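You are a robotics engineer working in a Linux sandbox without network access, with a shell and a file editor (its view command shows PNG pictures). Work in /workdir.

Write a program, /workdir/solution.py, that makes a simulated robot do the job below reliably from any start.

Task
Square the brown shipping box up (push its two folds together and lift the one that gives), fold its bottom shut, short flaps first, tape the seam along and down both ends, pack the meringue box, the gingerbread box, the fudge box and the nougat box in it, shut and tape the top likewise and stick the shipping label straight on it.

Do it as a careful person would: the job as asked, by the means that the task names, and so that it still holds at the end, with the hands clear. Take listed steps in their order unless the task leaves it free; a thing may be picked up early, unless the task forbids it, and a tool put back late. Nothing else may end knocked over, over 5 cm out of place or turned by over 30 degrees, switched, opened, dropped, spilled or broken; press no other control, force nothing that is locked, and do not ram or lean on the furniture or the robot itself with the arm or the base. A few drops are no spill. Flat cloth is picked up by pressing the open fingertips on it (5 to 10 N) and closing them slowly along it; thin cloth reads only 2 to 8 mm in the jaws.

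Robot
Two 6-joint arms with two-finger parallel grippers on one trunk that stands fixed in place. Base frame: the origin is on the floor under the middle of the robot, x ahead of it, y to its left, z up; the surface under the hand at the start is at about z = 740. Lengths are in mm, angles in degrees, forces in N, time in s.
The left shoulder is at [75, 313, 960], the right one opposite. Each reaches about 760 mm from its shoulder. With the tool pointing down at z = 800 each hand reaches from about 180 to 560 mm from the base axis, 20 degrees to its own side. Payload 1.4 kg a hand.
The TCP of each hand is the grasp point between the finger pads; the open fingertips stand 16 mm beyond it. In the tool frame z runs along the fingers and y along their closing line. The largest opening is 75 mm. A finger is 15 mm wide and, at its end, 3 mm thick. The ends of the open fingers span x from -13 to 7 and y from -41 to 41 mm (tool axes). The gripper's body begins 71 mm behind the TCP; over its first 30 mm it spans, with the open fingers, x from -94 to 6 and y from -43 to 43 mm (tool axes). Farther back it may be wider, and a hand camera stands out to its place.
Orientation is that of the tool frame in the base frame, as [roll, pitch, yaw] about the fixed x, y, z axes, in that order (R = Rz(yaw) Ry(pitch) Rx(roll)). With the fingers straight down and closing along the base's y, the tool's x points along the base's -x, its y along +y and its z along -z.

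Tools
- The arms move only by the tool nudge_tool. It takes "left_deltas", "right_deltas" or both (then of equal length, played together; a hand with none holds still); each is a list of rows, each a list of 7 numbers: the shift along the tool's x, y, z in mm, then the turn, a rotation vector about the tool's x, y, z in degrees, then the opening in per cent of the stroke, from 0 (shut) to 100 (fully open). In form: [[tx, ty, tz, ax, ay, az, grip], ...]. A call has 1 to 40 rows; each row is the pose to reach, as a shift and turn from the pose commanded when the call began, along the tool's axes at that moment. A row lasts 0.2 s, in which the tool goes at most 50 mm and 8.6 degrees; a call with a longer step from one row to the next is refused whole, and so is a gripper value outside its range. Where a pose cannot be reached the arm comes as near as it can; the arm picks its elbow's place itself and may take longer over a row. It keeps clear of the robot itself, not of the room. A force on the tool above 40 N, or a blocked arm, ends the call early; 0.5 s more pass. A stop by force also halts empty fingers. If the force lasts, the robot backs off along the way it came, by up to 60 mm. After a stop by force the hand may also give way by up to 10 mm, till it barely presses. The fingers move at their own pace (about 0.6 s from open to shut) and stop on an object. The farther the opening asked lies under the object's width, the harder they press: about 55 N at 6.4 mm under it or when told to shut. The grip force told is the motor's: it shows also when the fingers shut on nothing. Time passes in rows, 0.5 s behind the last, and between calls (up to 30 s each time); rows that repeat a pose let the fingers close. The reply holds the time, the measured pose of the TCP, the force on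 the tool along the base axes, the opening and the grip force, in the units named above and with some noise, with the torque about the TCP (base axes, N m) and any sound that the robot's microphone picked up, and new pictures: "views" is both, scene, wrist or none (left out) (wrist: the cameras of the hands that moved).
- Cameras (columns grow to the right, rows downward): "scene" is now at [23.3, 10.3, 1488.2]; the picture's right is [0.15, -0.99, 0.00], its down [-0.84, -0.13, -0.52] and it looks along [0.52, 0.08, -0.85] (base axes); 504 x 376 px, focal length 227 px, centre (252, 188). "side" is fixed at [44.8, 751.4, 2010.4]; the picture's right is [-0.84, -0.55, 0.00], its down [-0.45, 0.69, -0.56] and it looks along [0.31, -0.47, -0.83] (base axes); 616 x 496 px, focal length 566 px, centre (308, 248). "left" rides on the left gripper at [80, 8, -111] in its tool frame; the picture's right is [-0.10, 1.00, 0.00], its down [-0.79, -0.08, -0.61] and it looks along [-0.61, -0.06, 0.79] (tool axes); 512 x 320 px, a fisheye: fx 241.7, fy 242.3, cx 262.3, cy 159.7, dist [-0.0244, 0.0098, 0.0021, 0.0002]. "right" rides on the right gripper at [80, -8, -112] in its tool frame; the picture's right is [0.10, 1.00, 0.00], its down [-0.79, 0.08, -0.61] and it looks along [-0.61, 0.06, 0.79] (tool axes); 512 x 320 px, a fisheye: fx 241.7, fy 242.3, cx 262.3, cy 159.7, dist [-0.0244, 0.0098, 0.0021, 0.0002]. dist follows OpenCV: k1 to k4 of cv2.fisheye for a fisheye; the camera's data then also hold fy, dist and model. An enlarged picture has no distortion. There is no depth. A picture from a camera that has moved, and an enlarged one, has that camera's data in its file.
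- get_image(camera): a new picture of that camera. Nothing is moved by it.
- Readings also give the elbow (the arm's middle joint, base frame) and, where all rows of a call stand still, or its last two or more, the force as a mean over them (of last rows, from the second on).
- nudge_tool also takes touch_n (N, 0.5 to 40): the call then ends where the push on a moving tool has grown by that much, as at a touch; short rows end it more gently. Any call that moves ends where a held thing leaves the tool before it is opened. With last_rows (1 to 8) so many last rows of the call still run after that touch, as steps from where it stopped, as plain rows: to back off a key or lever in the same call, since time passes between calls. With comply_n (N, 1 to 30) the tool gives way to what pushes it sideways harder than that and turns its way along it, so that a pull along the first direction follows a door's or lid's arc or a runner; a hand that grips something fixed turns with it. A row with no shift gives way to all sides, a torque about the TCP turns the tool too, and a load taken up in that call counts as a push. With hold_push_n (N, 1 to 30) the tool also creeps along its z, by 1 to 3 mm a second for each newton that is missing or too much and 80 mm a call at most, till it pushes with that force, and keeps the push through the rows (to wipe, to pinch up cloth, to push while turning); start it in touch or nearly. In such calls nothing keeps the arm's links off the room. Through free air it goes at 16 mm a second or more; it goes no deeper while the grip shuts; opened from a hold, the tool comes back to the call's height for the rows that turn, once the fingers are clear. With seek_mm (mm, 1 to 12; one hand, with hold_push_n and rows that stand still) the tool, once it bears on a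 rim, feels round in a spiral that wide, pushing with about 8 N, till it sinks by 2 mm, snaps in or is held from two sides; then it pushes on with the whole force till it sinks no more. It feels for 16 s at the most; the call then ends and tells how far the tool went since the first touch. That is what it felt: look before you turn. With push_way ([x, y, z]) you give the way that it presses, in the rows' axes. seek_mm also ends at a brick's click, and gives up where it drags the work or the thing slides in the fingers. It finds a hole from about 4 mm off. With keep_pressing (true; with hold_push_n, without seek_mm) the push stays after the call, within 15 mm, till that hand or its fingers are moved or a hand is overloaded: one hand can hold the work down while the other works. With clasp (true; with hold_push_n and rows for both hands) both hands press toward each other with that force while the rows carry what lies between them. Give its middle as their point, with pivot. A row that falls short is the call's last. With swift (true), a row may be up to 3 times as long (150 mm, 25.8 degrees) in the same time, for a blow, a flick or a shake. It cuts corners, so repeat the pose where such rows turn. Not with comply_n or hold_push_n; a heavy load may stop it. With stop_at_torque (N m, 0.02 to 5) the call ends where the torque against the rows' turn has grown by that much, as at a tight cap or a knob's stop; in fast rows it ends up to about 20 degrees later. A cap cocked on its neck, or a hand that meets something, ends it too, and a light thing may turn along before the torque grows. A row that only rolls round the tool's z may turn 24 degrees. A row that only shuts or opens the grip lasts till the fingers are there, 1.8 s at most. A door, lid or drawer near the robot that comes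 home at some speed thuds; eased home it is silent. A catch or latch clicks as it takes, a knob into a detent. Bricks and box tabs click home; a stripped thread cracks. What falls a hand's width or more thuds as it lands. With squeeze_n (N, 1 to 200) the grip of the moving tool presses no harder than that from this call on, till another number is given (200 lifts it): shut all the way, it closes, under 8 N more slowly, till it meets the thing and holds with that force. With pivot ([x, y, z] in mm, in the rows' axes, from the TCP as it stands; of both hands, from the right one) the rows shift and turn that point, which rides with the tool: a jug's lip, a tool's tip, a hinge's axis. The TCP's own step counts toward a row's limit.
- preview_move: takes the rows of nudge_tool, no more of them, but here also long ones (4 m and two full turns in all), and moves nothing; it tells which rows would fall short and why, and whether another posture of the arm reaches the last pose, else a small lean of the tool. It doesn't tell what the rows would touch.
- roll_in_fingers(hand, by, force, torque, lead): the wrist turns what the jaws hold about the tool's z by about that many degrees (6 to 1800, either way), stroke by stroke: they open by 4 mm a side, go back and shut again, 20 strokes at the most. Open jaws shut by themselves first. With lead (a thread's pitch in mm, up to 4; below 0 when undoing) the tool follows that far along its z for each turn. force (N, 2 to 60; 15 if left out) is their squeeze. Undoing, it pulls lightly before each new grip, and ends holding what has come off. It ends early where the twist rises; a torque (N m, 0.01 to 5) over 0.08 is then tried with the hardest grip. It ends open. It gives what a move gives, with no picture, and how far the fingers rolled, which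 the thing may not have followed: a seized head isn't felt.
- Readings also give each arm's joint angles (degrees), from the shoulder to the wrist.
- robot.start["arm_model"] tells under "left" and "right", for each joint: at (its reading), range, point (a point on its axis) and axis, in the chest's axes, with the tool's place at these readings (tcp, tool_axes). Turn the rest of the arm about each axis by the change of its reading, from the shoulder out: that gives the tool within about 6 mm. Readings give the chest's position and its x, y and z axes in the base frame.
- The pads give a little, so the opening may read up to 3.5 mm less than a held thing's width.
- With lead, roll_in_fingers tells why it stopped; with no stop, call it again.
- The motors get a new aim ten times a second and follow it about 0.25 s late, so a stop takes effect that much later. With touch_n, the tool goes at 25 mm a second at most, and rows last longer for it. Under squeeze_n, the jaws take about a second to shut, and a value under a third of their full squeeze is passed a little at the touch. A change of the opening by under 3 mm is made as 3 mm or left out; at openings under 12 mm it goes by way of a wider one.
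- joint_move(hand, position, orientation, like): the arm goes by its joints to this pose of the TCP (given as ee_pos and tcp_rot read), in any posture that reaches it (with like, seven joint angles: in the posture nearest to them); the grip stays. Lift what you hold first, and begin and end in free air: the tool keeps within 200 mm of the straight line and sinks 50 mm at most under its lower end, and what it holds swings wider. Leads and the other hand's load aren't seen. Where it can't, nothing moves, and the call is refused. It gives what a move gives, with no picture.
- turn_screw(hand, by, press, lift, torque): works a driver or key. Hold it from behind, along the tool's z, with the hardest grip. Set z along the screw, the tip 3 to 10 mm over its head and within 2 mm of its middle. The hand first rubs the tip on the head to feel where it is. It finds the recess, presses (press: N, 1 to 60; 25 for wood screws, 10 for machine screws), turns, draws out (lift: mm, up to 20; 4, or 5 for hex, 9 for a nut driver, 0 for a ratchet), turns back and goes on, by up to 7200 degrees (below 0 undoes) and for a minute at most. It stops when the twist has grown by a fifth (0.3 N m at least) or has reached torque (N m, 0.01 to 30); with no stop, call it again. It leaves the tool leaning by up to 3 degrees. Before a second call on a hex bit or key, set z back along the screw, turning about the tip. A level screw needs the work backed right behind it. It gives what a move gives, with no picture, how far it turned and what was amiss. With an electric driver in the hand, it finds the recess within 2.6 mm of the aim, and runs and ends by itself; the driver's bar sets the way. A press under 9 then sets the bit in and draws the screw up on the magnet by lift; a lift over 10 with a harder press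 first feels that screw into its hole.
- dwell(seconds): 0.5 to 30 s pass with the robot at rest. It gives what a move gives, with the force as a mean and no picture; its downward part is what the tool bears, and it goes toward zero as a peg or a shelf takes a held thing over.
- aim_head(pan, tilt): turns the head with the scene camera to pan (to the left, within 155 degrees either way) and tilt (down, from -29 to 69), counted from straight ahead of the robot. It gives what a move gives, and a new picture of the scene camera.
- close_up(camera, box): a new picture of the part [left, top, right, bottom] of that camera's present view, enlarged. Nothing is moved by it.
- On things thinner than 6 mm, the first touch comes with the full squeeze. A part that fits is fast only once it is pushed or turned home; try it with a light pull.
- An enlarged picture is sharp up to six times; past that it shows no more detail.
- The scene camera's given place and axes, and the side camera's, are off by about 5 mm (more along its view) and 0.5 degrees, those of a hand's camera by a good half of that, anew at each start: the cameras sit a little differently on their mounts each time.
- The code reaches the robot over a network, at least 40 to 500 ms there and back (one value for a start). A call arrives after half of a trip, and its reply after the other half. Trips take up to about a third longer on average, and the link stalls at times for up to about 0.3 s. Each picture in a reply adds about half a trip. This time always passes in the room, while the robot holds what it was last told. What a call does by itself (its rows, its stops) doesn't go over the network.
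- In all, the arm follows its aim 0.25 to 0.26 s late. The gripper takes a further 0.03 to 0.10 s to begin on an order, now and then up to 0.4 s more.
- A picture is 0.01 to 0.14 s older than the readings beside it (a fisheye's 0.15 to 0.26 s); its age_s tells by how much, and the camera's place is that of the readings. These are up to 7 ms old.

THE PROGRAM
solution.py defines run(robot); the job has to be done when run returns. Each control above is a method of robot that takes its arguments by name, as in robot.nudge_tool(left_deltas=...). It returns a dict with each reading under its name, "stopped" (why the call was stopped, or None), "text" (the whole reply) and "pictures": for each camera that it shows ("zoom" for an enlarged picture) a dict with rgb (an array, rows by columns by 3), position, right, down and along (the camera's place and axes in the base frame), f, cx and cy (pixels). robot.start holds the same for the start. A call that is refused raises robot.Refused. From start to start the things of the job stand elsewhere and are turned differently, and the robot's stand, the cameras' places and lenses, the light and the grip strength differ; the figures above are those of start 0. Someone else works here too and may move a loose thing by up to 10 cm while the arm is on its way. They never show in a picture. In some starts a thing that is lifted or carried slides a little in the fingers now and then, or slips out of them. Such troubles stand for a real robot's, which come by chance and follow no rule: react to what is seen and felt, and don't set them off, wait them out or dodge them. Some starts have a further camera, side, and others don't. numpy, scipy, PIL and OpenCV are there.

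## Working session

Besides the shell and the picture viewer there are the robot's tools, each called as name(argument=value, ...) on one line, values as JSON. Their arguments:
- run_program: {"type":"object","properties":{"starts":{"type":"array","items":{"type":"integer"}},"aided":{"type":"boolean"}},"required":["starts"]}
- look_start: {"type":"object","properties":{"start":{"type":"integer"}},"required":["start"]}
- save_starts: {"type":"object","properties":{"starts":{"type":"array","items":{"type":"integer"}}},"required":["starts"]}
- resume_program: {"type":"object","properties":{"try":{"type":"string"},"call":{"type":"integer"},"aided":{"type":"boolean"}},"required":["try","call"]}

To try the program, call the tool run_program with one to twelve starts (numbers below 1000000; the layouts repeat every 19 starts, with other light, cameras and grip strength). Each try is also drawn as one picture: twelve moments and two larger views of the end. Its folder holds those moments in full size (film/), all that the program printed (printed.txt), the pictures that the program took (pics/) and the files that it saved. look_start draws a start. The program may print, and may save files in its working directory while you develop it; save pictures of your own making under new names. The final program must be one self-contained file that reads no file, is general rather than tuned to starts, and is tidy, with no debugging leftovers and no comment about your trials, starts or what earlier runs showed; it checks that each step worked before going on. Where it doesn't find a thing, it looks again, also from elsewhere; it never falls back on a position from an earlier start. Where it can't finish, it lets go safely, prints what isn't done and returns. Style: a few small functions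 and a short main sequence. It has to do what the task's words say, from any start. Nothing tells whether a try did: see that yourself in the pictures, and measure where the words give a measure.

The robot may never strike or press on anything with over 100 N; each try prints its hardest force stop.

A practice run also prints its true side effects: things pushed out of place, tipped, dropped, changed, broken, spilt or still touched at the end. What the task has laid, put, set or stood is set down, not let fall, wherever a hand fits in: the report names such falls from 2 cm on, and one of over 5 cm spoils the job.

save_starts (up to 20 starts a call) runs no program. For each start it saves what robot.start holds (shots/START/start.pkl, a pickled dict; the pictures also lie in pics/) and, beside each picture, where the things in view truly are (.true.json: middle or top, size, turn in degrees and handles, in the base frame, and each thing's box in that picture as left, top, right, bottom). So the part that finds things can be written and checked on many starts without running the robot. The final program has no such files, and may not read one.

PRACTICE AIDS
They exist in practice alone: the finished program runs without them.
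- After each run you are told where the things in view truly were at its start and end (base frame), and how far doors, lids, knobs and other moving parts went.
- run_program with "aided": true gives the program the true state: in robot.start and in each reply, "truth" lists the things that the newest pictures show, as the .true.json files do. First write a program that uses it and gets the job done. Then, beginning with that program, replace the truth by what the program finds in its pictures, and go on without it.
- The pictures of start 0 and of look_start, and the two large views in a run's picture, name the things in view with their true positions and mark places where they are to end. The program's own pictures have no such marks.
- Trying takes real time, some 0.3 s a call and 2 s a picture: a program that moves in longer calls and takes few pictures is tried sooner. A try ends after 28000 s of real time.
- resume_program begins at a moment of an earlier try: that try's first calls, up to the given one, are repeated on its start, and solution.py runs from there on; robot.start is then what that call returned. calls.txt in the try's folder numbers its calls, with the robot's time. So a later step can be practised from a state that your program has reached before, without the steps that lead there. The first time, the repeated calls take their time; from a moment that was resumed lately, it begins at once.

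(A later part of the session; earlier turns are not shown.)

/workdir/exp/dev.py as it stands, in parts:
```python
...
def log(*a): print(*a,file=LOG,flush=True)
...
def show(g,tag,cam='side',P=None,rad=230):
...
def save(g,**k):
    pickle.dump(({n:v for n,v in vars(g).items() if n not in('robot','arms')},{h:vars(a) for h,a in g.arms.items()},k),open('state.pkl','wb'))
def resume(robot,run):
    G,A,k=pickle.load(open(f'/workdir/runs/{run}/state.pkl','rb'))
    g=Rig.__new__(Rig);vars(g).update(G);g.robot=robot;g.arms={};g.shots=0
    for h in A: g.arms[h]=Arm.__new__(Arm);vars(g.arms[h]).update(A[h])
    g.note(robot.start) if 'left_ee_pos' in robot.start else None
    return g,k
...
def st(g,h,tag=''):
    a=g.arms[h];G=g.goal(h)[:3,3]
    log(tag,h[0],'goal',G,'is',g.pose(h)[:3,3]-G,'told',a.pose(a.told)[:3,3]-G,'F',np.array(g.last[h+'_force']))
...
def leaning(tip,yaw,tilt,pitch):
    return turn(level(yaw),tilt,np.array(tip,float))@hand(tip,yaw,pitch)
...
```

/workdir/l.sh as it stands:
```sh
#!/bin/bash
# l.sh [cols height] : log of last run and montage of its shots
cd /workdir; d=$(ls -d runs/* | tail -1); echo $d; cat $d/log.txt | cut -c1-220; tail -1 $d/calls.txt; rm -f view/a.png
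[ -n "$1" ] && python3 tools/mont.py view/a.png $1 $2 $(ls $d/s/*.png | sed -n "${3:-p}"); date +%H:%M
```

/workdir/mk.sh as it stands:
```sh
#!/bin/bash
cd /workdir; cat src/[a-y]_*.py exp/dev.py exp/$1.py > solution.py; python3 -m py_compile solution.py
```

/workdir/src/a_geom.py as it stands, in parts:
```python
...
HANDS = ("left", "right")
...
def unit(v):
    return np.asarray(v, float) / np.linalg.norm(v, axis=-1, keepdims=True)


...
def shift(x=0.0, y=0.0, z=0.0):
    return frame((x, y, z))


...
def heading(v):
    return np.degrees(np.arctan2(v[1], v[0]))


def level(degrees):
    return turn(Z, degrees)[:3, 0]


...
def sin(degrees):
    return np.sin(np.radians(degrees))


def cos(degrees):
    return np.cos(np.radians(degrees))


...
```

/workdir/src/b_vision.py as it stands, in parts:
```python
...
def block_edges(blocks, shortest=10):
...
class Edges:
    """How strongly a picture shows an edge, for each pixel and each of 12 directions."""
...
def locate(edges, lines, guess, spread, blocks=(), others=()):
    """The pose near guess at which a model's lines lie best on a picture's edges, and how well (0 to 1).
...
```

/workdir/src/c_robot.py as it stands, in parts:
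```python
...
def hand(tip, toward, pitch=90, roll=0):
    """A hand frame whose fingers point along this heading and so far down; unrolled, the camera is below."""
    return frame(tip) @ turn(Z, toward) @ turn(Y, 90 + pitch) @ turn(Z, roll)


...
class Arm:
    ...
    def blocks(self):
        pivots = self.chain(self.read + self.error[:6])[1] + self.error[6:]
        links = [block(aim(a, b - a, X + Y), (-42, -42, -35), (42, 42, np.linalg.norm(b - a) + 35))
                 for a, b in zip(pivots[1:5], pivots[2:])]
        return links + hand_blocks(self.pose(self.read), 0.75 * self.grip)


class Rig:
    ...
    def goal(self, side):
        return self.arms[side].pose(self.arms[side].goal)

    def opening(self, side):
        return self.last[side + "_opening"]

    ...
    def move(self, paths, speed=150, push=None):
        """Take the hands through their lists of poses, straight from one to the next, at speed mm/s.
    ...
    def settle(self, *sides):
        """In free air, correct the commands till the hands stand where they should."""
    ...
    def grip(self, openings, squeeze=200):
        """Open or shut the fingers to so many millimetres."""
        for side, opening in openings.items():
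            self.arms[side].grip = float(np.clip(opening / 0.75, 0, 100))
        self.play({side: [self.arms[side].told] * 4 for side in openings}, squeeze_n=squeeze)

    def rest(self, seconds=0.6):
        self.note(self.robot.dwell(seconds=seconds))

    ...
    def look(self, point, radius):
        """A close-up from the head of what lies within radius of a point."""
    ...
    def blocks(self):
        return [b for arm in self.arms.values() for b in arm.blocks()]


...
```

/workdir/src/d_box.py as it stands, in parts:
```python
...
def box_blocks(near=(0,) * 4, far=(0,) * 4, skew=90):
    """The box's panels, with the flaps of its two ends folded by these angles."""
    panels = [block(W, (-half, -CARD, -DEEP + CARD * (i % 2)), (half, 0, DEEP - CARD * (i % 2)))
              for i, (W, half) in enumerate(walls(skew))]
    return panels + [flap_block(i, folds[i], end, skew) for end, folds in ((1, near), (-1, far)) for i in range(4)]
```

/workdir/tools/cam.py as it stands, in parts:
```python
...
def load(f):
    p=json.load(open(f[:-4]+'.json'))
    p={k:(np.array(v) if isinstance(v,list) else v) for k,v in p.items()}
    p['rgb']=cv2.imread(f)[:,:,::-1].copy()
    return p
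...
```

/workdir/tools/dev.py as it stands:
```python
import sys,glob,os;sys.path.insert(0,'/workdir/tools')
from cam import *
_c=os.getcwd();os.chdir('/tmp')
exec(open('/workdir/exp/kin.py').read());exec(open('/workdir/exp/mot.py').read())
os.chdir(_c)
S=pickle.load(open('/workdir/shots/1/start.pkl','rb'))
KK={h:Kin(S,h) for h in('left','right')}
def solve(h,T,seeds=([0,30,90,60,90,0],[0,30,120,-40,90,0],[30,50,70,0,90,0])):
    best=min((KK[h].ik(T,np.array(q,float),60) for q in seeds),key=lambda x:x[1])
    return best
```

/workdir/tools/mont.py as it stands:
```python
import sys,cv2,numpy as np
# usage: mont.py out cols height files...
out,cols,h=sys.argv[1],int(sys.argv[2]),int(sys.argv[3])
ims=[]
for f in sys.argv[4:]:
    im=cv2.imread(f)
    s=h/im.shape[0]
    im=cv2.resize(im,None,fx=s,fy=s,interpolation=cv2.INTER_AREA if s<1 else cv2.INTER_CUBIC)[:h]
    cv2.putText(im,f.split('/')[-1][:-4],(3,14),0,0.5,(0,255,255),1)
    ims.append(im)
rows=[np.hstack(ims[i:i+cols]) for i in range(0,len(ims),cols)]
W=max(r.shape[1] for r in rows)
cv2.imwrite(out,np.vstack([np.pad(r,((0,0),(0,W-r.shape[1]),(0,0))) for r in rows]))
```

resume_program(try="031_start1", call=115, aided=true)

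```text
start 1: the program ran to its end; ended at 250 s after 17 calls; force stops 0; side effects: order left bottom is still touched; order back bottom is still touched; picture: runs/032_start1/film.png
truly, at the start (base frame, mm): meringue box middle [409.0, 337.0, 761.0], turned -169.0 degrees; brown shipping box inside top [433.0, 180.0, 823.0], turned -90.0 degrees; gingerbread box middle [401.0, 509.0, 757.0], turned -46.0 degrees; fudge box middle [491.0, -370.0, 755.0], turned 93.0 degrees; nougat box middle [379.0, -408.0, 754.0], turned 130.0 degrees; shipping label middle [583.0, 400.0, 815.0], turned -90.0 degrees; short toadstool stem middle [448.0, -570.0, 777.0], turned -90.0 degrees; tall toadstool stem middle [498.0, -620.0, 788.0], turned -90.0 degrees; chocolate fir middle [548.0, -570.0, 795.0], turned -90.0 degrees; red tape gun middle [486.0, -204.0, 769.0], turned -2.0 degrees; short toadstool stem middle [448.0, -670.0, 777.0], turned -90.0 degrees; chocolate fir middle [548.0, -620.0, 795.0], turned -90.0 degrees; cake pillar middle [598.0, -570.0, 801.0], turned -90.0 degrees; drying block middle [523.0, -645.0, 754.0], turned -90.0 degrees; chocolate fir middle [548.0, -670.0, 795.0], turned -90.0 degrees; cake pillar middle [598.0, -620.0, 801.0], turned -90.0 degrees
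truly, at the end (base frame, mm): brown shipping box middle [474.0, 177.0, 757.0], turned -89.0 degrees; meringue box middle [409.0, 337.0, 761.0], turned -169.0 degrees; brown shipping box inside top [427.0, 166.0, 837.0], turned -89.0 degrees; gingerbread box middle [401.0, 509.0, 757.0], turned -46.0 degrees; fudge box middle [491.0, -370.0, 755.0], turned 93.0 degrees; shipping label middle [583.0, 400.0, 815.0], turned -90.0 degrees; brown shipping box front bottom flap middle [383.0, 175.0, 755.0], turned to 1.6 degrees (shut 90.0, open 0.0); brown shipping box left bottom flap middle [385.0, 207.0, 793.0], turned to -6.7 degrees (shut 90.0, open 0.0); brown shipping box right bottom flap middle [389.0, -12.0, 758.0], turned to 1.3 degrees (shut 90.0, open 0.0); brown shipping box left wall middle [473.0, 208.0, 791.0], turned to 19.2 degrees (shut 90.0, open 0.0); brown shipping box back bottom flap middle [384.0, 18.0, 795.0], turned to -5.6 degrees (shut 90.0, open 0.0); red tape gun middle [486.0, -204.0, 769.0], turned -2.0 degrees; brown shipping box back wall middle [475.0, 20.0, 794.0], turned to 160.8 degrees (shut 90.0, open 0.0); brown shipping box back top flap middle [566.0, 21.0, 797.0], turned to 0.0 degrees (shut 90.0, open 0.0); brown shipping box left top flap middle [560.0, 209.0, 794.0], turned to 0.0 degrees (shut 90.0, open 0.0); brown shipping box front top flap middle [565.0, 178.0, 760.0], turned to -0.0 degrees (shut 90.0, open 0.0)
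truly, parts that move: brown shipping box left bottom flap turns from 90 (shut) to 0 (open) degrees: 0 at the start, -6.7 to 0.4 on the way, -6.7 at the end; brown shipping box front bottom flap turns from 90 (shut) to 0 (open) degrees: 0 at the start, 0 to 2.1 on the way, 1.6 at the end; brown shipping box left wall turns from 90 (shut) to 0 (open) degrees: 2 at the start, 2 to 25.6 on the way, 19.2 at the end; brown shipping box right wall turns from 90 (shut) to 0 (open) degrees: 2 at the start, 2 to 25.6 on the way, 19.2 at the end; brown shipping box right bottom flap turns from 90 (shut) to 0 (open) degrees: -0 at the start, -0.1 to 1.8 on the way, 1.3 at the end; brown shipping box back bottom flap turns from 90 (shut) to 0 (open) degrees: 0 at the start, -6.9 to 0.5 on the way, -5.6 at the end; brown shipping box back wall turns from 90 (shut) to 0 (open) degrees: 178 at the start, 154.4 to 178 on the way, 160.8 at the end; brown shipping box right top flap turns from 90 (shut) to 0 (open) degrees: -0 at the start, -0 to -0 on the way, -0 at the end
```

```bash
cd /workdir && ./l.sh | grep -v -E "^(right|chest|head|left_(ee|tcp|for|wri|joi|elb))"
```

```text
runs/032_start1
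time: 221.9
left_mean force: [-0.7, 0.73, 0.44]
left_opening: 0.0
left_gripper_force: 0.1
left joints allow a turn about the tool's z of: [150.0, -90.0]
sq1 | bbf=-2 bw=173 fbf=1 lbf=-3 lw=7 rbf=1 rw=7 | in [432.0, 176.0, 823.0] -89.0 | tips [392.7 122.3 758.8] [ 431.  -108.2  741. ]
  op 0.0 0.0 [('left wall', 6.8)]
time: 230.8
left_mean force: [-0.7, 0.61, 0.32]
left_opening: 0.0
left_gripper_force: 0.1
left joints allow a turn about the tool's z of: [150.0, -90.0]
sq1_0 | bbf=-2 bw=173 fbf=1 lbf=-3 lw=7 rbf=1 rw=7 | in [432.0, 176.0, 823.0] -89.0 | tips [392.7 122.3 758.8] [ 431.2 -107.8  741.8]
  op 0.0 0.0 [('left wall', 6.8)]
time: 234.2
left_mean force: [-1.03, 0.49, 0.27]
left_opening: 0.0
left_gripper_force: 0.2
left joints allow a turn about the tool's z of: [150.0, -90.0]
one | bbf=-2 bw=173 fbf=1 lbf=-3 lw=7 rbf=1 rw=7 | in [432.0, 176.0, 823.0] -89.0 | tips [392.7 122.3 758.8] [ 431.2 -107.8  741.8]
  op 0.0 0.2 [('left wall', 6.8)]
up | bbf=-3 bw=167 fbf=1 lbf=-5 lw=13 rbf=1 rw=13 | in [429.0, 173.0, 827.0] -89.0 | tips [390.6 123.2 777.4] [ 431.2 -107.8  741.8]
  op 0.0 0.0 [('left wall', 12.6)]
rest | bbf=-4 bw=167 fbf=1 lbf=-5 lw=13 rbf=1 rw=13 | in [429.0, 173.0, 827.0] -89.0 | tips [390.6 123.2 778.3] [ 431.6 -107.7  742.5]
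  op 0.0 0.0 [('left wall', 12.8)]
up | bbf=-5 bw=161 fbf=2 lbf=-6 lw=19 rbf=1 rw=19 | in [427.0, 167.0, 835.0] -89.0 | tips [389.3 123.6 801.1] [ 431.6 -107.7  742.5]
  op 0.0 0.1 [('left wall', 19.2)]
rest | bbf=-5 bw=161 fbf=2 lbf=-7 lw=19 rbf=1 rw=19 | in [427.0, 166.0, 837.0] -89.0 | tips [388.5 123.5 801.7] [ 431.6 -107.7  742.5]
  op 0.3 0.0 [('left wall', 19.2)]
132 249.5 s dwell
08:23
```

```bash
cd /workdir && cat > exp/e16.py <<'EOF'
def run(robot):
    g,k=resume(robot,'030_start1');B=k['box'];c=B[:3,3]+(11,17,0);yaw=0
    f,l=level(yaw),level(yaw+90)
    P=lambda a,b,z:np.r_[(c+a*f+b*l)[:2],z]
    def S(tag,cam='scene'):
        t=show(g,tag,cam,P=c+Z*70,rad=220);log('    ',[(k,v['now'],v['middle']) for k,v in t.items() if k=='left wall'],t.get('',{}).get('middle'))
    Lh=lambda b,z,t=0,a=-20:leaning(P(a,b,z),yaw,-t,85)
    Rh=lambda b,z,t=10:leaning(P(-20,b,z),yaw,t,80)
    g.move({'left':Lh(184,860),'right':Rh(-225,880)})
    g.move({'left':Lh(184,765),'right':Rh(-225,800)},speed=80);g.settle(*HANDS)
    g.move({'left':Lh(184,748)},speed=30);g.move({'left':Lh(154,748)},speed=30,push={'left':-1.5*Z-1*l})
    g.move({'left':Lh(154,775)},speed=60,push={'left':0*Z});S('dragged')
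    Lb=box_blocks(skew=2);B,s=locate(Edges(g.look(c,200)),block_edges(Lb),B,(50,0,30,0,15,0),Lb,g.blocks());log(B[:3,3]-c,s)
    c=B[:3,3];yaw=heading(B[:3,0])+90;f,l=level(yaw),level(yaw+90)
    g.move({'left':Lh(201,770),'right':Rh(-201,770)},speed=80);g.settle(*HANDS)
    g.move({'left':Lh(201,740),'right':Rh(-201,741)},speed=30)
    g.move({'left':Lh(192,740),'right':Rh(-191,741)},speed=30,push={'left':-2*Z-4*l,'right':4*l});S('squeeze')
    for th,slide,lean in((10,0,0),(20,5,3),(40,25,15),(60,60,28),(75,85,36),(90,110,45)):
        b=190-slide-220-162*cos(th)-4*sin(th);z=744+152*sin(th)-8*cos(th)
        d=unit(P(-20,192-slide,740)-P(-20,b,z))
        g.move({'left':Lh(192-slide,740,lean),'right':Rh(b,z,10+th/6)},speed=60,push={'left':-2*Z-2*l,'right':2*d});S('th%d'%th)
    g.move({'right':shift(y=-70)@g.goal('right')},speed=30,push={'right':0*Z});S('free');g.rest(5);S('free5')
    g.rest();save(g,box=B)
EOF
./mk.sh e16
```

```text
(no output)
```

resume_program(try="030_start1", call=136, aided=true)

```text
start 1: the program crashed; ended at 250 s after 10 calls; force stops 0; side effects: none; picture: runs/033_start1/film.png
truly, at the start (base frame, mm): meringue box middle [409.0, 337.0, 761.0], turned -169.0 degrees; brown shipping box inside top [433.0, 180.0, 823.0], turned -90.0 degrees; gingerbread box middle [401.0, 509.0, 757.0], turned -46.0 degrees; fudge box middle [491.0, -370.0, 755.0], turned 93.0 degrees; nougat box middle [379.0, -408.0, 754.0], turned 130.0 degrees; shipping label middle [583.0, 400.0, 815.0], turned -90.0 degrees; short toadstool stem middle [448.0, -570.0, 777.0], turned -90.0 degrees; tall toadstool stem middle [498.0, -620.0, 788.0], turned -90.0 degrees; chocolate fir middle [548.0, -570.0, 795.0], turned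 -90.0 degrees; red tape gun middle [486.0, -204.0, 769.0], turned -2.0 degrees; short toadstool stem middle [448.0, -670.0, 777.0], turned -90.0 degrees; chocolate fir middle [548.0, -620.0, 795.0], turned -90.0 degrees; cake pillar middle [598.0, -570.0, 801.0], turned -90.0 degrees; drying block middle [523.0, -645.0, 754.0], turned -90.0 degrees; chocolate fir middle [548.0, -670.0, 795.0], turned -90.0 degrees; cake pillar middle [598.0, -620.0, 801.0], turned -90.0 degrees
truly, at the end (base frame, mm): brown shipping box middle [490.0, 181.0, 742.0], turned -89.0 degrees; meringue box middle [409.0, 337.0, 761.0], turned -170.0 degrees; brown shipping box inside top [446.0, 181.0, 823.0], turned -89.0 degrees; gingerbread box middle [401.0, 509.0, 757.0], turned -46.0 degrees; fudge box middle [491.0, -370.0, 755.0], turned 93.0 degrees; nougat box middle [379.0, -408.0, 754.0], turned 130.0 degrees; shipping label middle [583.0, 400.0, 815.0], turned -90.0 degrees; brown shipping box left wall middle [490.0, 212.0, 750.0], turned to 3.4 degrees (shut 90.0, open 0.0); brown shipping box left bottom flap middle [402.0, 210.0, 750.0], turned to 0.1 degrees (shut 90.0, open 0.0); red tape gun middle [486.0, -204.0, 769.0], turned -2.0 degrees; brown shipping box front bottom flap middle [399.0, 180.0, 742.0], turned to 0.3 degrees (shut 90.0, open 0.0); brown shipping box right wall middle [493.0, -9.0, 747.0], turned to 3.4 degrees (shut 90.0, open 0.0); brown shipping box left top flap middle [577.0, 213.0, 750.0], turned to -0.1 degrees (shut 90.0, open 0.0); brown shipping box right bottom flap middle [405.0, -10.0, 747.0], turned to -0.0 degrees (shut 90.0, open 0.0); brown shipping box back wall middle [492.0, 22.0, 755.0], turned to 176.6 degrees (shut 90.0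, open 0.0); brown shipping box front top flap middle [582.0, 183.0, 742.0], turned to 0.5 degrees (shut 90.0, open 0.0)
truly, parts that move: brown shipping box left bottom flap turns from 90 (shut) to 0 (open) degrees: -9.8 at the start, -10.2 to 0.1 on the way, 0.1 at the end; brown shipping box front bottom flap turns from 90 (shut) to 0 (open) degrees: 0.5 at the start, 0.3 to 0.5 on the way, 0.3 at the end; brown shipping box left wall turns from 90 (shut) to 0 (open) degrees: 33.2 at the start, 3.4 to 33.7 on the way, 3.4 at the end; brown shipping box back bottom flap turns from 90 (shut) to 0 (open) degrees: -11.2 at the start, -11.6 to 0.4 on the way, 0.4 at the end; brown shipping box back wall turns from 90 (shut) to 0 (open) degrees: 146.8 at the start, 146.3 to 176.6 on the way, 176.6 at the end; brown shipping box right bottom flap turns from 90 (shut) to 0 (open) degrees: 0.2 at the start, -0 to 0.2 on the way, -0 at the end; brown shipping box left top flap turns from 90 (shut) to 0 (open) degrees: 0 at the start, -0.1 to 0 on the way, -0.1 at the end; brown shipping box right wall turns from 90 (shut) to 0 (open) degrees: 33.2 at the start, 3.4 to 33.7 on the way, 3.4 at the end
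Traceback (most recent call last):
  File "solution.py", line 568, in run
    g.move({'left':Lh(154,775)},speed=60,push={'left':0*Z});S('dragged')
                                                            ~^^^^^^^^^^^
  File "solution.py", line 562, in S
    t=show(g,tag,cam,P=c+Z*70,rad=220);log('    ',[(k,v['now'],v['middle']) for k,v in t.items() if k=='left wall'],t.get('',{}).get('middle'))
                                                               ~^^^^^^^^^^
KeyError: 'middle'
```

```bash
cd /workdir && ./l.sh 4 300
```

```text
runs/033_start1
dragged | bw=177 lw=3 rw=3 | in [446.0, 181.0, 823.0] -89.0 | tips [451.5 266.5 764.5] [ 454.5 -113.8  799.3]
146 250.1 s close_up
08:26
```

```bash
cd /workdir && python3 -c "
import json;d=json.load(open('shots/1/pics/000_scene.true.json')) if 0 else None
import glob;f=glob.glob('shots/1/pics/*scene.true.json')[0];d=json.load(open(f));d=d if isinstance(d,list) else d.get('things',d)
for t in d[:30]:
  if 'box' in t['name'] and ('wall' in t['name'] or t['name'].endswith('shipping box')): print(t)
"; sed -i "s/(k,v\['now'\],v\['middle'\])/(k,v['now'])/" exp/e16.py; ./mk.sh e16
```

```text
(no output)
```

resume_program(try="030_start1", call=136, aided=true)

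```text
start 1: the program ran to its end; ended at 288 s after 36 calls; force stops 0; side effects: order right is still touched; order left is still touched; picture: runs/034_start1/film.png
truly, at the start (base frame, mm): meringue box middle [409.0, 337.0, 761.0], turned -169.0 degrees; brown shipping box inside top [433.0, 180.0, 823.0], turned -90.0 degrees; gingerbread box middle [401.0, 509.0, 757.0], turned -46.0 degrees; fudge box middle [491.0, -370.0, 755.0], turned 93.0 degrees; nougat box middle [379.0, -408.0, 754.0], turned 130.0 degrees; shipping label middle [583.0, 400.0, 815.0], turned -90.0 degrees; short toadstool stem middle [448.0, -570.0, 777.0], turned -90.0 degrees; tall toadstool stem middle [498.0, -620.0, 788.0], turned -90.0 degrees; chocolate fir middle [548.0, -570.0, 795.0], turned -90.0 degrees; red tape gun middle [486.0, -204.0, 769.0], turned -2.0 degrees; short toadstool stem middle [448.0, -670.0, 777.0], turned -90.0 degrees; chocolate fir middle [548.0, -620.0, 795.0], turned -90.0 degrees; cake pillar middle [598.0, -570.0, 801.0], turned -90.0 degrees; drying block middle [523.0, -645.0, 754.0], turned -90.0 degrees; chocolate fir middle [548.0, -670.0, 795.0], turned -90.0 degrees; cake pillar middle [598.0, -620.0, 801.0], turned -90.0 degrees
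truly, at the end (base frame, mm): brown shipping box middle [495.0, 67.0, 760.0], turned -91.0 degrees; meringue box middle [409.0, 337.0, 761.0], turned -170.0 degrees; brown shipping box inside top [451.0, 81.0, 841.0], turned -91.0 degrees; gingerbread box middle [401.0, 509.0, 757.0], turned -46.0 degrees; fudge box middle [491.0, -370.0, 755.0], turned 93.0 degrees; nougat box middle [379.0, -408.0, 754.0], turned 130.0 degrees; shipping label middle [583.0, 400.0, 815.0], turned -90.0 degrees; brown shipping box right wall middle [494.0, -84.0, 847.0], turned to 50.0 degrees (shut 90.0, open 0.0); brown shipping box left wall middle [496.0, 137.0, 814.0], turned to 50.0 degrees (shut 90.0, open 0.0); brown shipping box right bottom flap middle [406.0, -82.0, 847.0], turned to -0.0 degrees (shut 90.0, open 0.0); brown shipping box left bottom flap middle [409.0, 138.0, 815.0], turned to 0.1 degrees (shut 90.0, open 0.0); brown shipping box back wall middle [495.0, -14.0, 901.0], turned to 130.0 degrees (shut 90.0, open 0.0); brown shipping box back bottom flap middle [404.0, -13.0, 901.0], turned to 0.4 degrees (shut 90.0, open 0.0); brown shipping box right top flap middle [581.0, -84.0, 846.0], turned to 0.4 degrees (shut 90.0, open 0.0); brown shipping box left top flap middle [584.0, 136.0, 813.0], turned to -0.1 degrees (shut 90.0, open 0.0); brown shipping box front bottom flap middle [403.0, 69.0, 761.0], turned to 0.3 degrees (shut 90.0, open 0.0)
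truly, parts that move: brown shipping box front bottom flap turns from 90 (shut) to 0 (open) degrees: 0.3 at the start, 0.3 to 0.3 on the way, 0.3 at the end; brown shipping box left bottom flap turns from 90 (shut) to 0 (open) degrees: 0.1 at the start, 0.1 to 0.1 on the way, 0.1 at the end; brown shipping box back bottom flap turns from 90 (shut) to 0 (open) degrees: 0.4 at the start, 0.4 to 0.4 on the way, 0.4 at the end; brown shipping box left wall turns from 90 (shut) to 0 (open) degrees: 3.6 at the start, 3.6 to 79.1 on the way, 50 at the end; brown shipping box back wall turns from 90 (shut) to 0 (open) degrees: 176.4 at the start, 100.9 to 176.4 on the way, 130 at the end; brown shipping box right bottom flap turns from 90 (shut) to 0 (open) degrees: -0 at the start, -0 to -0 on the way, -0 at the end; brown shipping box right wall turns from 90 (shut) to 0 (open) degrees: 3.6 at the start, 3.6 to 79.1 on the way, 50 at the end; brown shipping box left top flap turns from 90 (shut) to 0 (open) degrees: -0.1 at the start, -0.1 to -0.1 on the way, -0.1 at the end
```

```bash
cd /workdir && ./l.sh 4 300
```

```text
runs/034_start1
dragged | bw=176 lw=4 rw=4 | in [446.0, 175.0, 823.0] -89.0 | tips [454.  268.6 765.5] [ 455.3 -112.7  799.1]
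     [('left wall', 4.0)] None
[  4.3 -21.   -0.2] 0.45917234
squeeze | bw=176 lw=4 rw=4 | in [447.0, 179.0, 823.0] -89.0 | tips [459.1 273.1 746.3] [462.9 -95.5 742.8]
     [('left wall', 4.0)] None
th10 | bw=174 lw=6 rw=6 | in [445.0, 179.0, 823.0] -90.0 | tips [459.3 272.9 746.6] [458.1 -96.8 747.7]
     [('left wall', 6.1)] None
th20 | bw=172 lw=8 rw=8 | in [445.0, 183.0, 829.0] -90.0 | tips [459.7 274.4 747.2] [458. -95. 774.]
     [('left wall', 8.2)] None
th40 | bw=166 lw=14 rw=14 | in [446.0, 182.0, 837.0] -91.0 | tips [461.8 264.2 750.1] [458.  -92.7 819.6]
     [('left wall', 13.8)] None
th60 | bw=165 lw=15 rw=15 | in [450.0, 172.0, 845.0] -91.0 | tips [464.8 244.3 750.7] [460.  -99.6 853.1]
     [('left wall', 15.2)] None
th75 | bw=130 lw=50 rw=50 | in [455.0, 127.0, 828.0] -93.0 | tips [471.9 222.1 753.8] [460.3 -97.1 867.7]
     [('left wall', 49.6)] None
th90 | bw=102 lw=78 rw=78 | in [453.0, 84.0, 831.0] -92.0 | tips [465.4 185.1 739.8] [459.9 -59.4 881.8]
     [('left wall', 78.1)] None
free | bw=130 lw=50 rw=50 | in [452.0, 82.0, 841.0] -91.0 | tips [461.8 172.7 742.5] [ 459.9 -125.1  882.2]
     [('left wall', 50.0)] None
free5 | bw=130 lw=50 rw=50 | in [451.0, 81.0, 841.0] -91.0 | tips [460.5 171.8 741.8] [ 459.  -126.4  882.3]
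     [('left wall', 50.0)] None
172 287.8 s dwell
08:28
```

View /workdir/view/a.png

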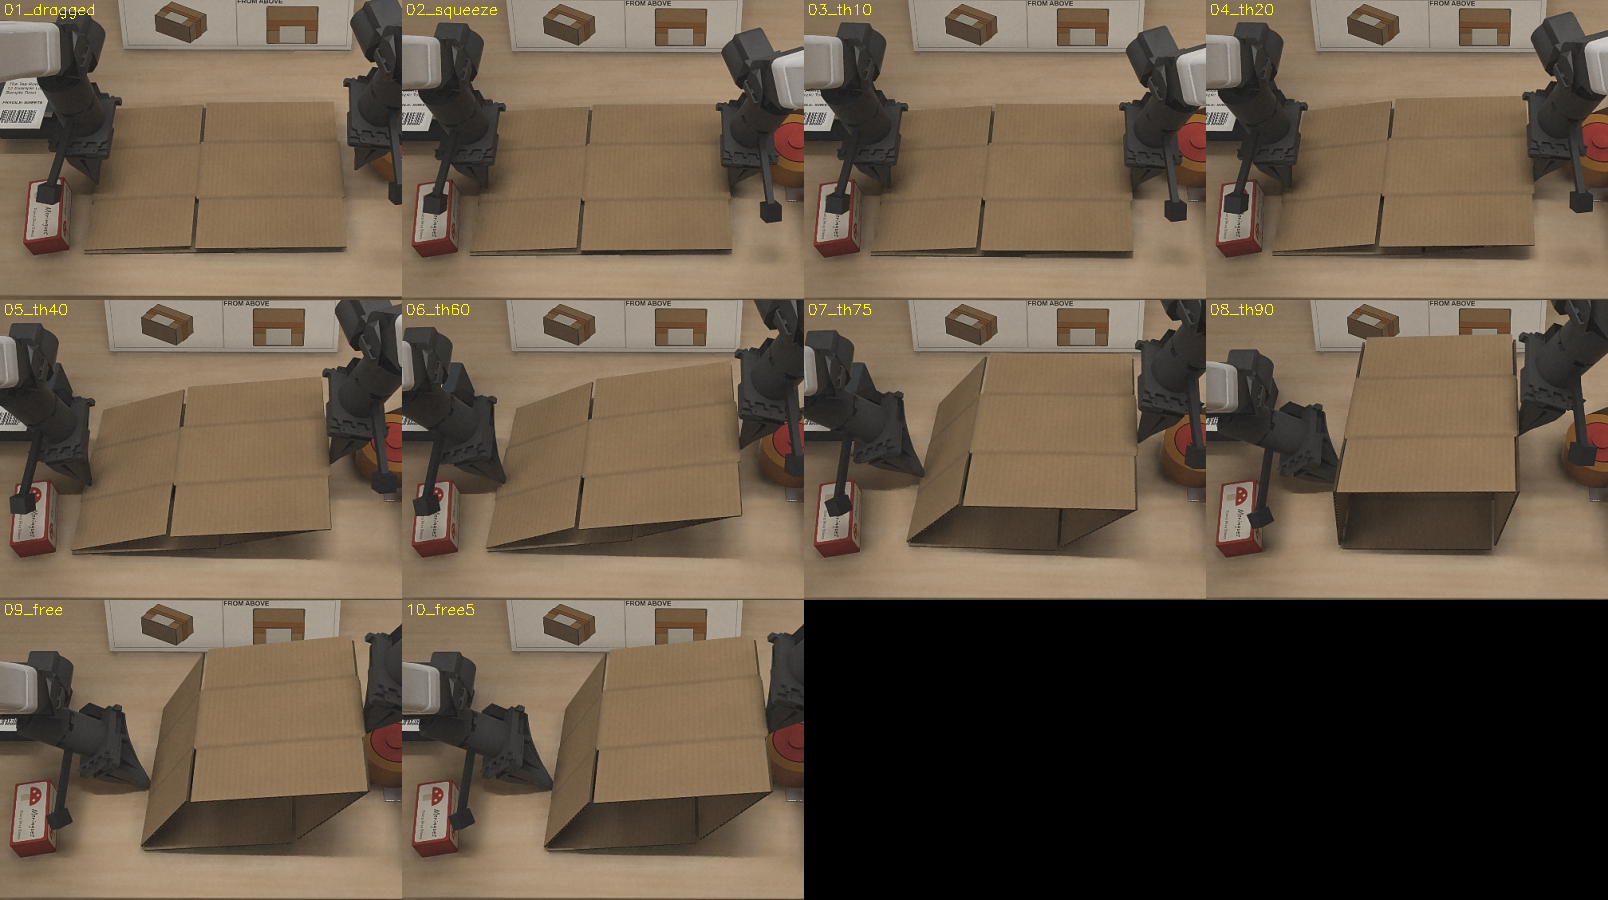

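```bash
cd /workdir && cat > exp/e17.py <<'EOF'
def run(robot):
    g,k=resume(robot,'034_start1');B=k['box'];c=B[:3,3];yaw=heading(B[:3,0])+90
    f,l=level(yaw),level(yaw+90)
    P=lambda a,b,z:np.r_[(c+a*f+b*l)[:2],z]
    def S(tag,cam='scene'):
        t=show(g,tag,cam,P=c+Z*70,rad=220);log('    ',[(k,v['now']) for k,v in t.items() if k=='left wall'],t.get('',{}).get('top'),g.last['time']);st(g,'right')
    Lh=lambda b,z,t=0,a=-10:leaning(P(a,b,z),yaw,-t,85)
    Rh=lambda b,z,t=10:leaning(P(-10,b,z),yaw,t,80)
    def pose(th,slide,lean,F=3,r=145):
        b=190-slide-220-r*cos(th)-4*sin(th);z=744+r*sin(th)-4*cos(th)
        d=unit(P(-10,192-slide,740)-P(-10,b,z))
        g.move({'left':Lh(192-slide,740,lean),'right':Rh(b,z,25+max(0,40-th)/2)},speed=60,push={'left':-3*Z-F*l,'right':F*d})
    def back(ths,slide):
        for th in ths: pose(th,slide,45,F=0);S('back%d'%th)
    pose(60,100,45);pose(90,100,45,4);S('90');pose(105,100,52,4);S('105')
    back((80,60,45,35),100)
    pose(60,100,45);pose(90,100,45,4);pose(105,100,52,4);S('105');g.rest(20);S('105')
    back((80,60,45,35),100)
    g.rest();save(g,box=B)
EOF
./mk.sh e17
```

```text
(no output)
```

resume_program(try="034_start1", call=172, aided=true)

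```text
start 1: the program ran to its end; ended at 343 s after 28 calls; force stops 0; side effects: none; picture: runs/035_start1/film.png
truly, at the start (base frame, mm): meringue box middle [409.0, 337.0, 761.0], turned -169.0 degrees; brown shipping box inside top [433.0, 180.0, 823.0], turned -90.0 degrees; gingerbread box middle [401.0, 509.0, 757.0], turned -46.0 degrees; fudge box middle [491.0, -370.0, 755.0], turned 93.0 degrees; nougat box middle [379.0, -408.0, 754.0], turned 130.0 degrees; shipping label middle [583.0, 400.0, 815.0], turned -90.0 degrees; short toadstool stem middle [448.0, -570.0, 777.0], turned -90.0 degrees; tall toadstool stem middle [498.0, -620.0, 788.0], turned -90.0 degrees; chocolate fir middle [548.0, -570.0, 795.0], turned -90.0 degrees; red tape gun middle [486.0, -204.0, 769.0], turned -2.0 degrees; short toadstool stem middle [448.0, -670.0, 777.0], turned -90.0 degrees; chocolate fir middle [548.0, -620.0, 795.0], turned -90.0 degrees; cake pillar middle [598.0, -570.0, 801.0], turned -90.0 degrees; drying block middle [523.0, -645.0, 754.0], turned -90.0 degrees; chocolate fir middle [548.0, -670.0, 795.0], turned -90.0 degrees; cake pillar middle [598.0, -620.0, 801.0], turned -90.0 degrees
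truly, at the end (base frame, mm): brown shipping box middle [499.0, 74.0, 742.0], turned -92.0 degrees; meringue box middle [409.0, 337.0, 761.0], turned -170.0 degrees; brown shipping box inside top [455.0, 75.0, 823.0], turned -92.0 degrees; gingerbread box middle [401.0, 509.0, 757.0], turned -46.0 degrees; fudge box middle [491.0, -370.0, 755.0], turned 93.0 degrees; nougat box middle [379.0, -408.0, 754.0], turned 130.0 degrees; shipping label middle [583.0, 400.0, 815.0], turned -90.0 degrees; brown shipping box right wall middle [493.0, -85.0, 808.0], turned to 54.3 degrees (shut 90.0, open 0.0); brown shipping box left wall middle [502.0, 138.0, 810.0], turned to 54.3 degrees (shut 90.0, open 0.0); red tape gun middle [486.0, -204.0, 769.0], turned -2.0 degrees; brown shipping box left bottom flap middle [414.0, 142.0, 810.0], turned to 0.1 degrees (shut 90.0, open 0.0); brown shipping box right bottom flap middle [406.0, -81.0, 807.0], turned to -0.0 degrees (shut 90.0, open 0.0); brown shipping box right top flap middle [581.0, -88.0, 808.0], turned to 0.4 degrees (shut 90.0, open 0.0); brown shipping box left top flap middle [589.0, 135.0, 810.0], turned to -0.1 degrees (shut 90.0, open 0.0); brown shipping box front bottom flap middle [408.0, 77.0, 742.0], turned to 0.3 degrees (shut 90.0, open 0.0); brown shipping box back wall middle [496.0, -20.0, 875.0], turned to 125.7 degrees (shut 90.0, open 0.0)
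truly, parts that move: brown shipping box front bottom flap turns from 90 (shut) to 0 (open) degrees: 0.3 at the start, 0.3 to 0.3 on the way, 0.3 at the end; brown shipping box left bottom flap turns from 90 (shut) to 0 (open) degrees: 0.1 at the start, 0.1 to 0.1 on the way, 0.1 at the end; brown shipping box back bottom flap turns from 90 (shut) to 0 (open) degrees: 0.4 at the start, 0.4 to 0.4 on the way, 0.4 at the end; brown shipping box left wall turns from 90 (shut) to 0 (open) degrees: 3.6 at the start, 3.6 to 106.8 on the way, 54.3 at the end; brown shipping box back wall turns from 90 (shut) to 0 (open) degrees: 176.4 at the start, 73.2 to 176.4 on the way, 125.7 at the end; brown shipping box right bottom flap turns from 90 (shut) to 0 (open) degrees: -0 at the start, -0 to -0 on the way, -0 at the end; brown shipping box right wall turns from 90 (shut) to 0 (open) degrees: 3.6 at the start, 3.6 to 106.8 on the way, 54.3 at the end; brown shipping box left top flap turns from 90 (shut) to 0 (open) degrees: -0.1 at the start, -0.1 to -0.1 on the way, -0.1 at the end
```

```bash
cd /workdir && ./l.sh 5 240
```

```text
runs/035_start1
90 | bw=99 lw=81 rw=81 | in [459.0, 88.0, 842.0] -90.0 | tips [468.5 179.3 739.6] [468.2 -39.9 883.8]
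     [('left wall', 81.2)] None 291.8
 r goal [472.  -43.2 889. ] is [-3.8  3.3 -5.2] told [ -7.3  13.6 -12.9] F [-12.1  -8.4  -1.2]
105 | bw=79 lw=101 rw=101 | in [459.0, 89.0, 843.0] -91.0 | tips [468.3 179.9 740.3] [466.9  -2.3 878.6]
     [('left wall', 101.3)] None 294.1
 r goal [471.3  -5.5 885.1] is [-4.4  3.2 -6.5] told [ -8.2  12.1 -15.2] F [-13.4  -9.2  -2.5]
back80 | bw=107 lw=73 rw=73 | in [459.0, 82.0, 834.0] -90.0 | tips [468.6 180.5 740.3] [470.8 -71.2 870.4]
     [('left wall', 72.7)] None 296.6
 r goal [472.5 -68.3 886.1] is [ -1.7  -2.9 -15.7] told [0.2 0.3 0.8] F [13.5  4.3  0.5]
back60 | bw=119 lw=61 rw=61 | in [458.0, 75.0, 824.0] -91.0 | tips [469.  180.9 739.9] [ 469.7 -117.5  853.2]
     [('left wall', 60.9)] None 299.1
 r goal [ 473.4 -115.1  867.6] is [ -3.6  -2.4 -14.3] told [0.2 0.4 0.7] F [12.1  3.3  0.3]
back45 | bw=132 lw=48 rw=48 | in [458.0, 75.0, 823.0] -91.0 | tips [468.8 181.1 740. ] [ 469.5 -145.6  833. ]
     [('left wall', 48.0)] None 301.3
 r goal [ 473.9 -144.5  843.7] is [ -4.4  -1.1 -10.7] told [ -3.7  -0.3 -13.1] F [4.2 1.1 1.1]
back35 | bw=139 lw=41 rw=41 | in [458.0, 75.0, 823.0] -91.0 | tips [468.6 180.4 740. ] [ 473.3 -160.2  822.1]
     [('left wall', 40.7)] None 303.6
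 r goal [ 474.2 -160.2  823.9] is [-0.9 -0.  -1.8] told [ -4.4  -0.2 -12.8] F [0.9 1.4 3.5]
105 | bw=74 lw=106 rw=106 | in [453.0, 79.0, 830.0] -94.0 | tips [468.2 180.1 740. ] [465.2  -1.5 876.9]
     [('left wall', 106.1)] None 310.1
 r goal [471.3  -5.5 885.1] is [-6.1  4.  -8.2] told [ -8.2  12.1 -15.2] F [-13.9  -8.1  -2.8]
105 | bw=73 lw=107 rw=107 | in [453.0, 79.0, 831.0] -94.0 | tips [468.1 180.  740. ] [465.8   0.4 877.9]
     [('left wall', 106.8)] None 331.6
 r goal [471.3  -5.5 885.1] is [-5.5  5.9 -7.1] told [ -8.2  12.1 -15.2] F [-10.3  -7.2  -0.7]
back80 | bw=101 lw=79 rw=79 | in [455.0, 75.0, 825.0] -92.0 | tips [468.9 181.  740.2] [470.2 -70.9 870.6]
     [('left wall', 79.4)] None 334.4
 r goal [472.5 -68.3 886.1] is [ -2.3  -2.6 -15.5] told [0.2 0.3 0.8] F [13.2  4.1  0.3]
back60 | bw=118 lw=62 rw=62 | in [455.0, 75.0, 823.0] -92.0 | tips [469.3 180.6 740.5] [ 469.3 -116.1  853.9]
     [('left wall', 61.9)] None 336.8
 r goal [ 473.4 -115.1  867.6] is [ -4.1  -0.9 -13.7] told [0.2 0.4 0.7] F [11.6  2.8 -1.2]
back45 | bw=126 lw=54 rw=54 | in [455.0, 75.0, 823.0] -92.0 | tips [468.7 180.8 739.9] [ 471.7 -144.8  837.3]
     [('left wall', 54.3)] None 339.0
 r goal [ 473.9 -144.5  843.7] is [-2.2 -0.2 -6.4] told [ -3.7  -0.3 -13.1] F [3.4 2.3 3.3]
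back35 | bw=126 lw=54 rw=54 | in [455.0, 75.0, 823.0] -92.0 | tips [469.3 181.1 740.4] [ 472.3 -160.   821.9]
     [('left wall', 54.3)] None 341.2
 r goal [ 474.2 -160.2  823.9] is [-1.9  0.2 -2. ] told [ -4.4  -0.2 -12.8] F [1.  1.5 3.2]
200 343.3 s dwell
08:32
```

```bash
cd /workdir && cat > exp/e17.py <<'EOF'
def run(robot):
    g,k=resume(robot,'035_start1');B=k['box'];c=B[:3,3];yaw=heading(B[:3,0])+90
    f,l=level(yaw),level(yaw+90)
    P=lambda a,b,z:np.r_[(c+a*f+b*l)[:2],z]
    def S(tag,cam='scene'):
        t=show(g,tag,cam,P=c+Z*70,rad=220);log('    ',[(k,v['now']) for k,v in t.items() if k=='left wall'],g.last['time'])
    Lh=lambda b,z,t=0,a=-10:leaning(P(a,b,z),yaw,-t,85)
    Rh=lambda b,z,t=10:leaning(P(-10,b,z),yaw,t,80)
    def pose(th,slide=100,lean=52,F=4,r=145):
        b=190-slide-220-r*cos(th)-4*sin(th);z=744+r*sin(th)-4*cos(th)
        d=unit(P(-10,192-slide,740)-P(-10,b,z))
        g.move({'left':Lh(192-slide,740,lean),'right':Rh(b,z,25+max(0,40-th)/2)},speed=100,push={'left':-3*Z-F*l,'right':F*d})
    def cyc(th,wait):
        for t in range(60,th,20): pose(t)
        pose(th);S('in')
        for i in range(wait//30): g.rest(30)
        S('held')
        for t in list(range(th-20,45,-20))+[45]: pose(t,F=0)
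        S('out');g.rest(10);S('10s')
    cyc(105,30);cyc(105,60);cyc(105,90)
    g.rest();save(g,box=B)
EOF
./mk.sh e17
```

```text
(no output)
```

resume_program(try="035_start1", call=200, aided=true)

```text
start 1: the program ran to its end; ended at 605 s after 43 calls; force stops 0; side effects: none; picture: runs/036_start1/film.png
truly, at the start (base frame, mm): meringue box middle [409.0, 337.0, 761.0], turned -169.0 degrees; brown shipping box inside top [433.0, 180.0, 823.0], turned -90.0 degrees; gingerbread box middle [401.0, 509.0, 757.0], turned -46.0 degrees; fudge box middle [491.0, -370.0, 755.0], turned 93.0 degrees; nougat box middle [379.0, -408.0, 754.0], turned 130.0 degrees; shipping label middle [583.0, 400.0, 815.0], turned -90.0 degrees; short toadstool stem middle [448.0, -570.0, 777.0], turned -90.0 degrees; tall toadstool stem middle [498.0, -620.0, 788.0], turned -90.0 degrees; chocolate fir middle [548.0, -570.0, 795.0], turned -90.0 degrees; red tape gun middle [486.0, -204.0, 769.0], turned -2.0 degrees; short toadstool stem middle [448.0, -670.0, 777.0], turned -90.0 degrees; chocolate fir middle [548.0, -620.0, 795.0], turned -90.0 degrees; cake pillar middle [598.0, -570.0, 801.0], turned -90.0 degrees; drying block middle [523.0, -645.0, 754.0], turned -90.0 degrees; chocolate fir middle [548.0, -670.0, 795.0], turned -90.0 degrees; cake pillar middle [598.0, -620.0, 801.0], turned -90.0 degrees
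truly, at the end (base frame, mm): brown shipping box middle [495.0, 75.0, 742.0], turned -94.0 degrees; meringue box middle [409.0, 337.0, 761.0], turned -170.0 degrees; brown shipping box inside top [451.0, 78.0, 823.0], turned -94.0 degrees; gingerbread box middle [401.0, 509.0, 757.0], turned -46.0 degrees; fudge box middle [491.0, -370.0, 755.0], turned 93.0 degrees; nougat box middle [379.0, -408.0, 754.0], turned 130.0 degrees; shipping label middle [583.0, 400.0, 815.0], turned -90.0 degrees; brown shipping box right wall middle [484.0, -80.0, 810.0], turned to 57.3 degrees (shut 90.0, open 0.0); brown shipping box left wall middle [500.0, 143.0, 812.0], turned to 57.3 degrees (shut 90.0, open 0.0); red tape gun middle [486.0, -204.0, 769.0], turned -2.0 degrees; brown shipping box left bottom flap middle [413.0, 149.0, 812.0], turned to 0.1 degrees (shut 90.0, open 0.0); brown shipping box right top flap middle [571.0, -86.0, 810.0], turned to 0.3 degrees (shut 90.0, open 0.0); brown shipping box right bottom flap middle [396.0, -73.0, 810.0], turned to -0.0 degrees (shut 90.0, open 0.0); brown shipping box left top flap middle [587.0, 136.0, 812.0], turned to -0.1 degrees (shut 90.0, open 0.0); brown shipping box back wall middle [489.0, -11.0, 880.0], turned to 122.7 degrees (shut 90.0, open 0.0); brown shipping box front bottom flap middle [404.0, 81.0, 742.0], turned to 0.2 degrees (shut 90.0, open 0.0)
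truly, parts that move: brown shipping box right wall turns from 90 (shut) to 0 (open) degrees: 50 at the start, 40.7 to 109.7 on the way, 57.3 at the end; brown shipping box left wall turns from 90 (shut) to 0 (open) degrees: 50 at the start, 40.7 to 109.7 on the way, 57.3 at the end; brown shipping box right bottom flap turns from 90 (shut) to 0 (open) degrees: -0 at the start, -0 to -0 on the way, -0 at the end; brown shipping box left bottom flap turns from 90 (shut) to 0 (open) degrees: 0.1 at the start, 0.1 to 0.1 on the way, 0.1 at the end; brown shipping box back wall turns from 90 (shut) to 0 (open) degrees: 130 at the start, 70.3 to 139.3 on the way, 122.7 at the end; brown shipping box back bottom flap turns from 90 (shut) to 0 (open) degrees: 0.4 at the start, 0.4 to 0.4 on the way, 0.4 at the end; brown shipping box left top flap turns from 90 (shut) to 0 (open) degrees: -0.1 at the start, -0.1 to -0.1 on the way, -0.1 at the end; brown shipping box front bottom flap turns from 90 (shut) to 0 (open) degrees: 0.3 at the start, 0.2 to 0.3 on the way, 0.2 at the end
```

```bash
cd /workdir && ./l.sh 5 240 | cut -c1-60
```

```text
runs/036_start1
in | bw=73 lw=107 rw=107 | in [449.0, 79.0, 834.0] -96.0 | t
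     [('left wall', 107.1)] 350.1
held | bw=70 lw=110 rw=110 | in [448.0, 74.0, 826.0] -96.0 |
     [('left wall', 109.7)] 381.5
out | bw=123 lw=57 rw=57 | in [453.0, 77.0, 823.0] -93.0 | t
     [('left wall', 57.3)] 387.2
10s | bw=123 lw=57 rw=57 | in [453.0, 77.0, 823.0] -93.0 | t
     [('left wall', 57.3)] 398.6
in | bw=74 lw=106 rw=106 | in [447.0, 82.0, 830.0] -97.0 | t
     [('left wall', 106.0)] 405.9
held | bw=72 lw=108 rw=108 | in [447.0, 82.0, 831.0] -97.0 |
     [('left wall', 107.6)] 468.3
out | bw=123 lw=57 rw=57 | in [452.0, 77.0, 823.0] -94.0 | t
     [('left wall', 57.3)] 474.1
10s | bw=123 lw=57 rw=57 | in [452.0, 77.0, 823.0] -94.0 | t
     [('left wall', 57.3)] 485.5
in | bw=74 lw=106 rw=106 | in [445.0, 84.0, 832.0] -99.0 | t
     [('left wall', 105.9)] 492.9
held | bw=72 lw=108 rw=108 | in [445.0, 84.0, 831.0] -99.0 |
     [('left wall', 108.0)] 586.0
out | bw=123 lw=57 rw=57 | in [451.0, 78.0, 823.0] -94.0 | t
     [('left wall', 57.3)] 591.7
10s | bw=123 lw=57 rw=57 | in [451.0, 78.0, 823.0] -94.0 | t
     [('left wall', 57.3)] 603.0
243 605.0 s dwell
08:39
```

```bash
cd /workdir
cat > exp/e14.py <<'EOF'
def run(robot):
    g,k=resume(robot,'017_start1');B=k['box'];c=B[:3,3];yaw=heading(B[:3,0])+90
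    f,l=level(yaw),level(yaw+90)
    P=lambda a,b,z:np.r_[(c+a*f+b*l)[:2],z]
    H=lambda a,b,z:hand(P(a,b,z),yaw,88)
    R=lambda b,z:leaning(P(-30,-b,z),yaw,3,85)
    g.grip({'left':0,'right':0})
    g.move({'left':H(-68,37,860),'right':R(200,860)})
    g.move({'left':H(-68,37,770),'right':R(200,770)},speed=80);g.settle(*HANDS)
    def S(tag,cam='scene'):
        t=show(g,tag,cam,P=c+Z*50,rad=170);log('  op',g.opening('left'),g.last['left_gripper_force'],[(k,v['now']) for k,v in t.items() if 'now' in v and k=='left wall'])
    g.move({'left':H(-68,37,753),'right':R(198,740)},speed=30)
    g.move({'left':H(-68,37,753),'right':R(194,740)},push={'left':-1*Z,'right':-3*Z});S('down')
    for b in range(27,-40,-8):
        g.move({'left':H(-68,b,751)},speed=30);now=(g.pose('left')[:3,3]-c)@l
        if g.pose('left')[2,3]<748 or now-b>24: break
    b=now+3
    g.move({'left':H(-68,b,744)},push={'left':-2*Z});st(g,'left');S('in')
    g.move({'left':H(-68,b,744),'right':R(200,745)},push={'left':-10*Z,'right':0*Z});st(g,'left')
    g.move({'left':H(-68,b,744)},push={'left':0*Z});st(g,'left')
    for th in(10,15,20,25,30,35):
        g.move({'left':H(-68,b+120*(1-cos(th)),750+160*(sin(th)-sin(2)))},speed=60);S('th%d'%th)
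    g.rest();save(g,box=B)
EOF
./mk.sh e14
```

```text
(no output)
```

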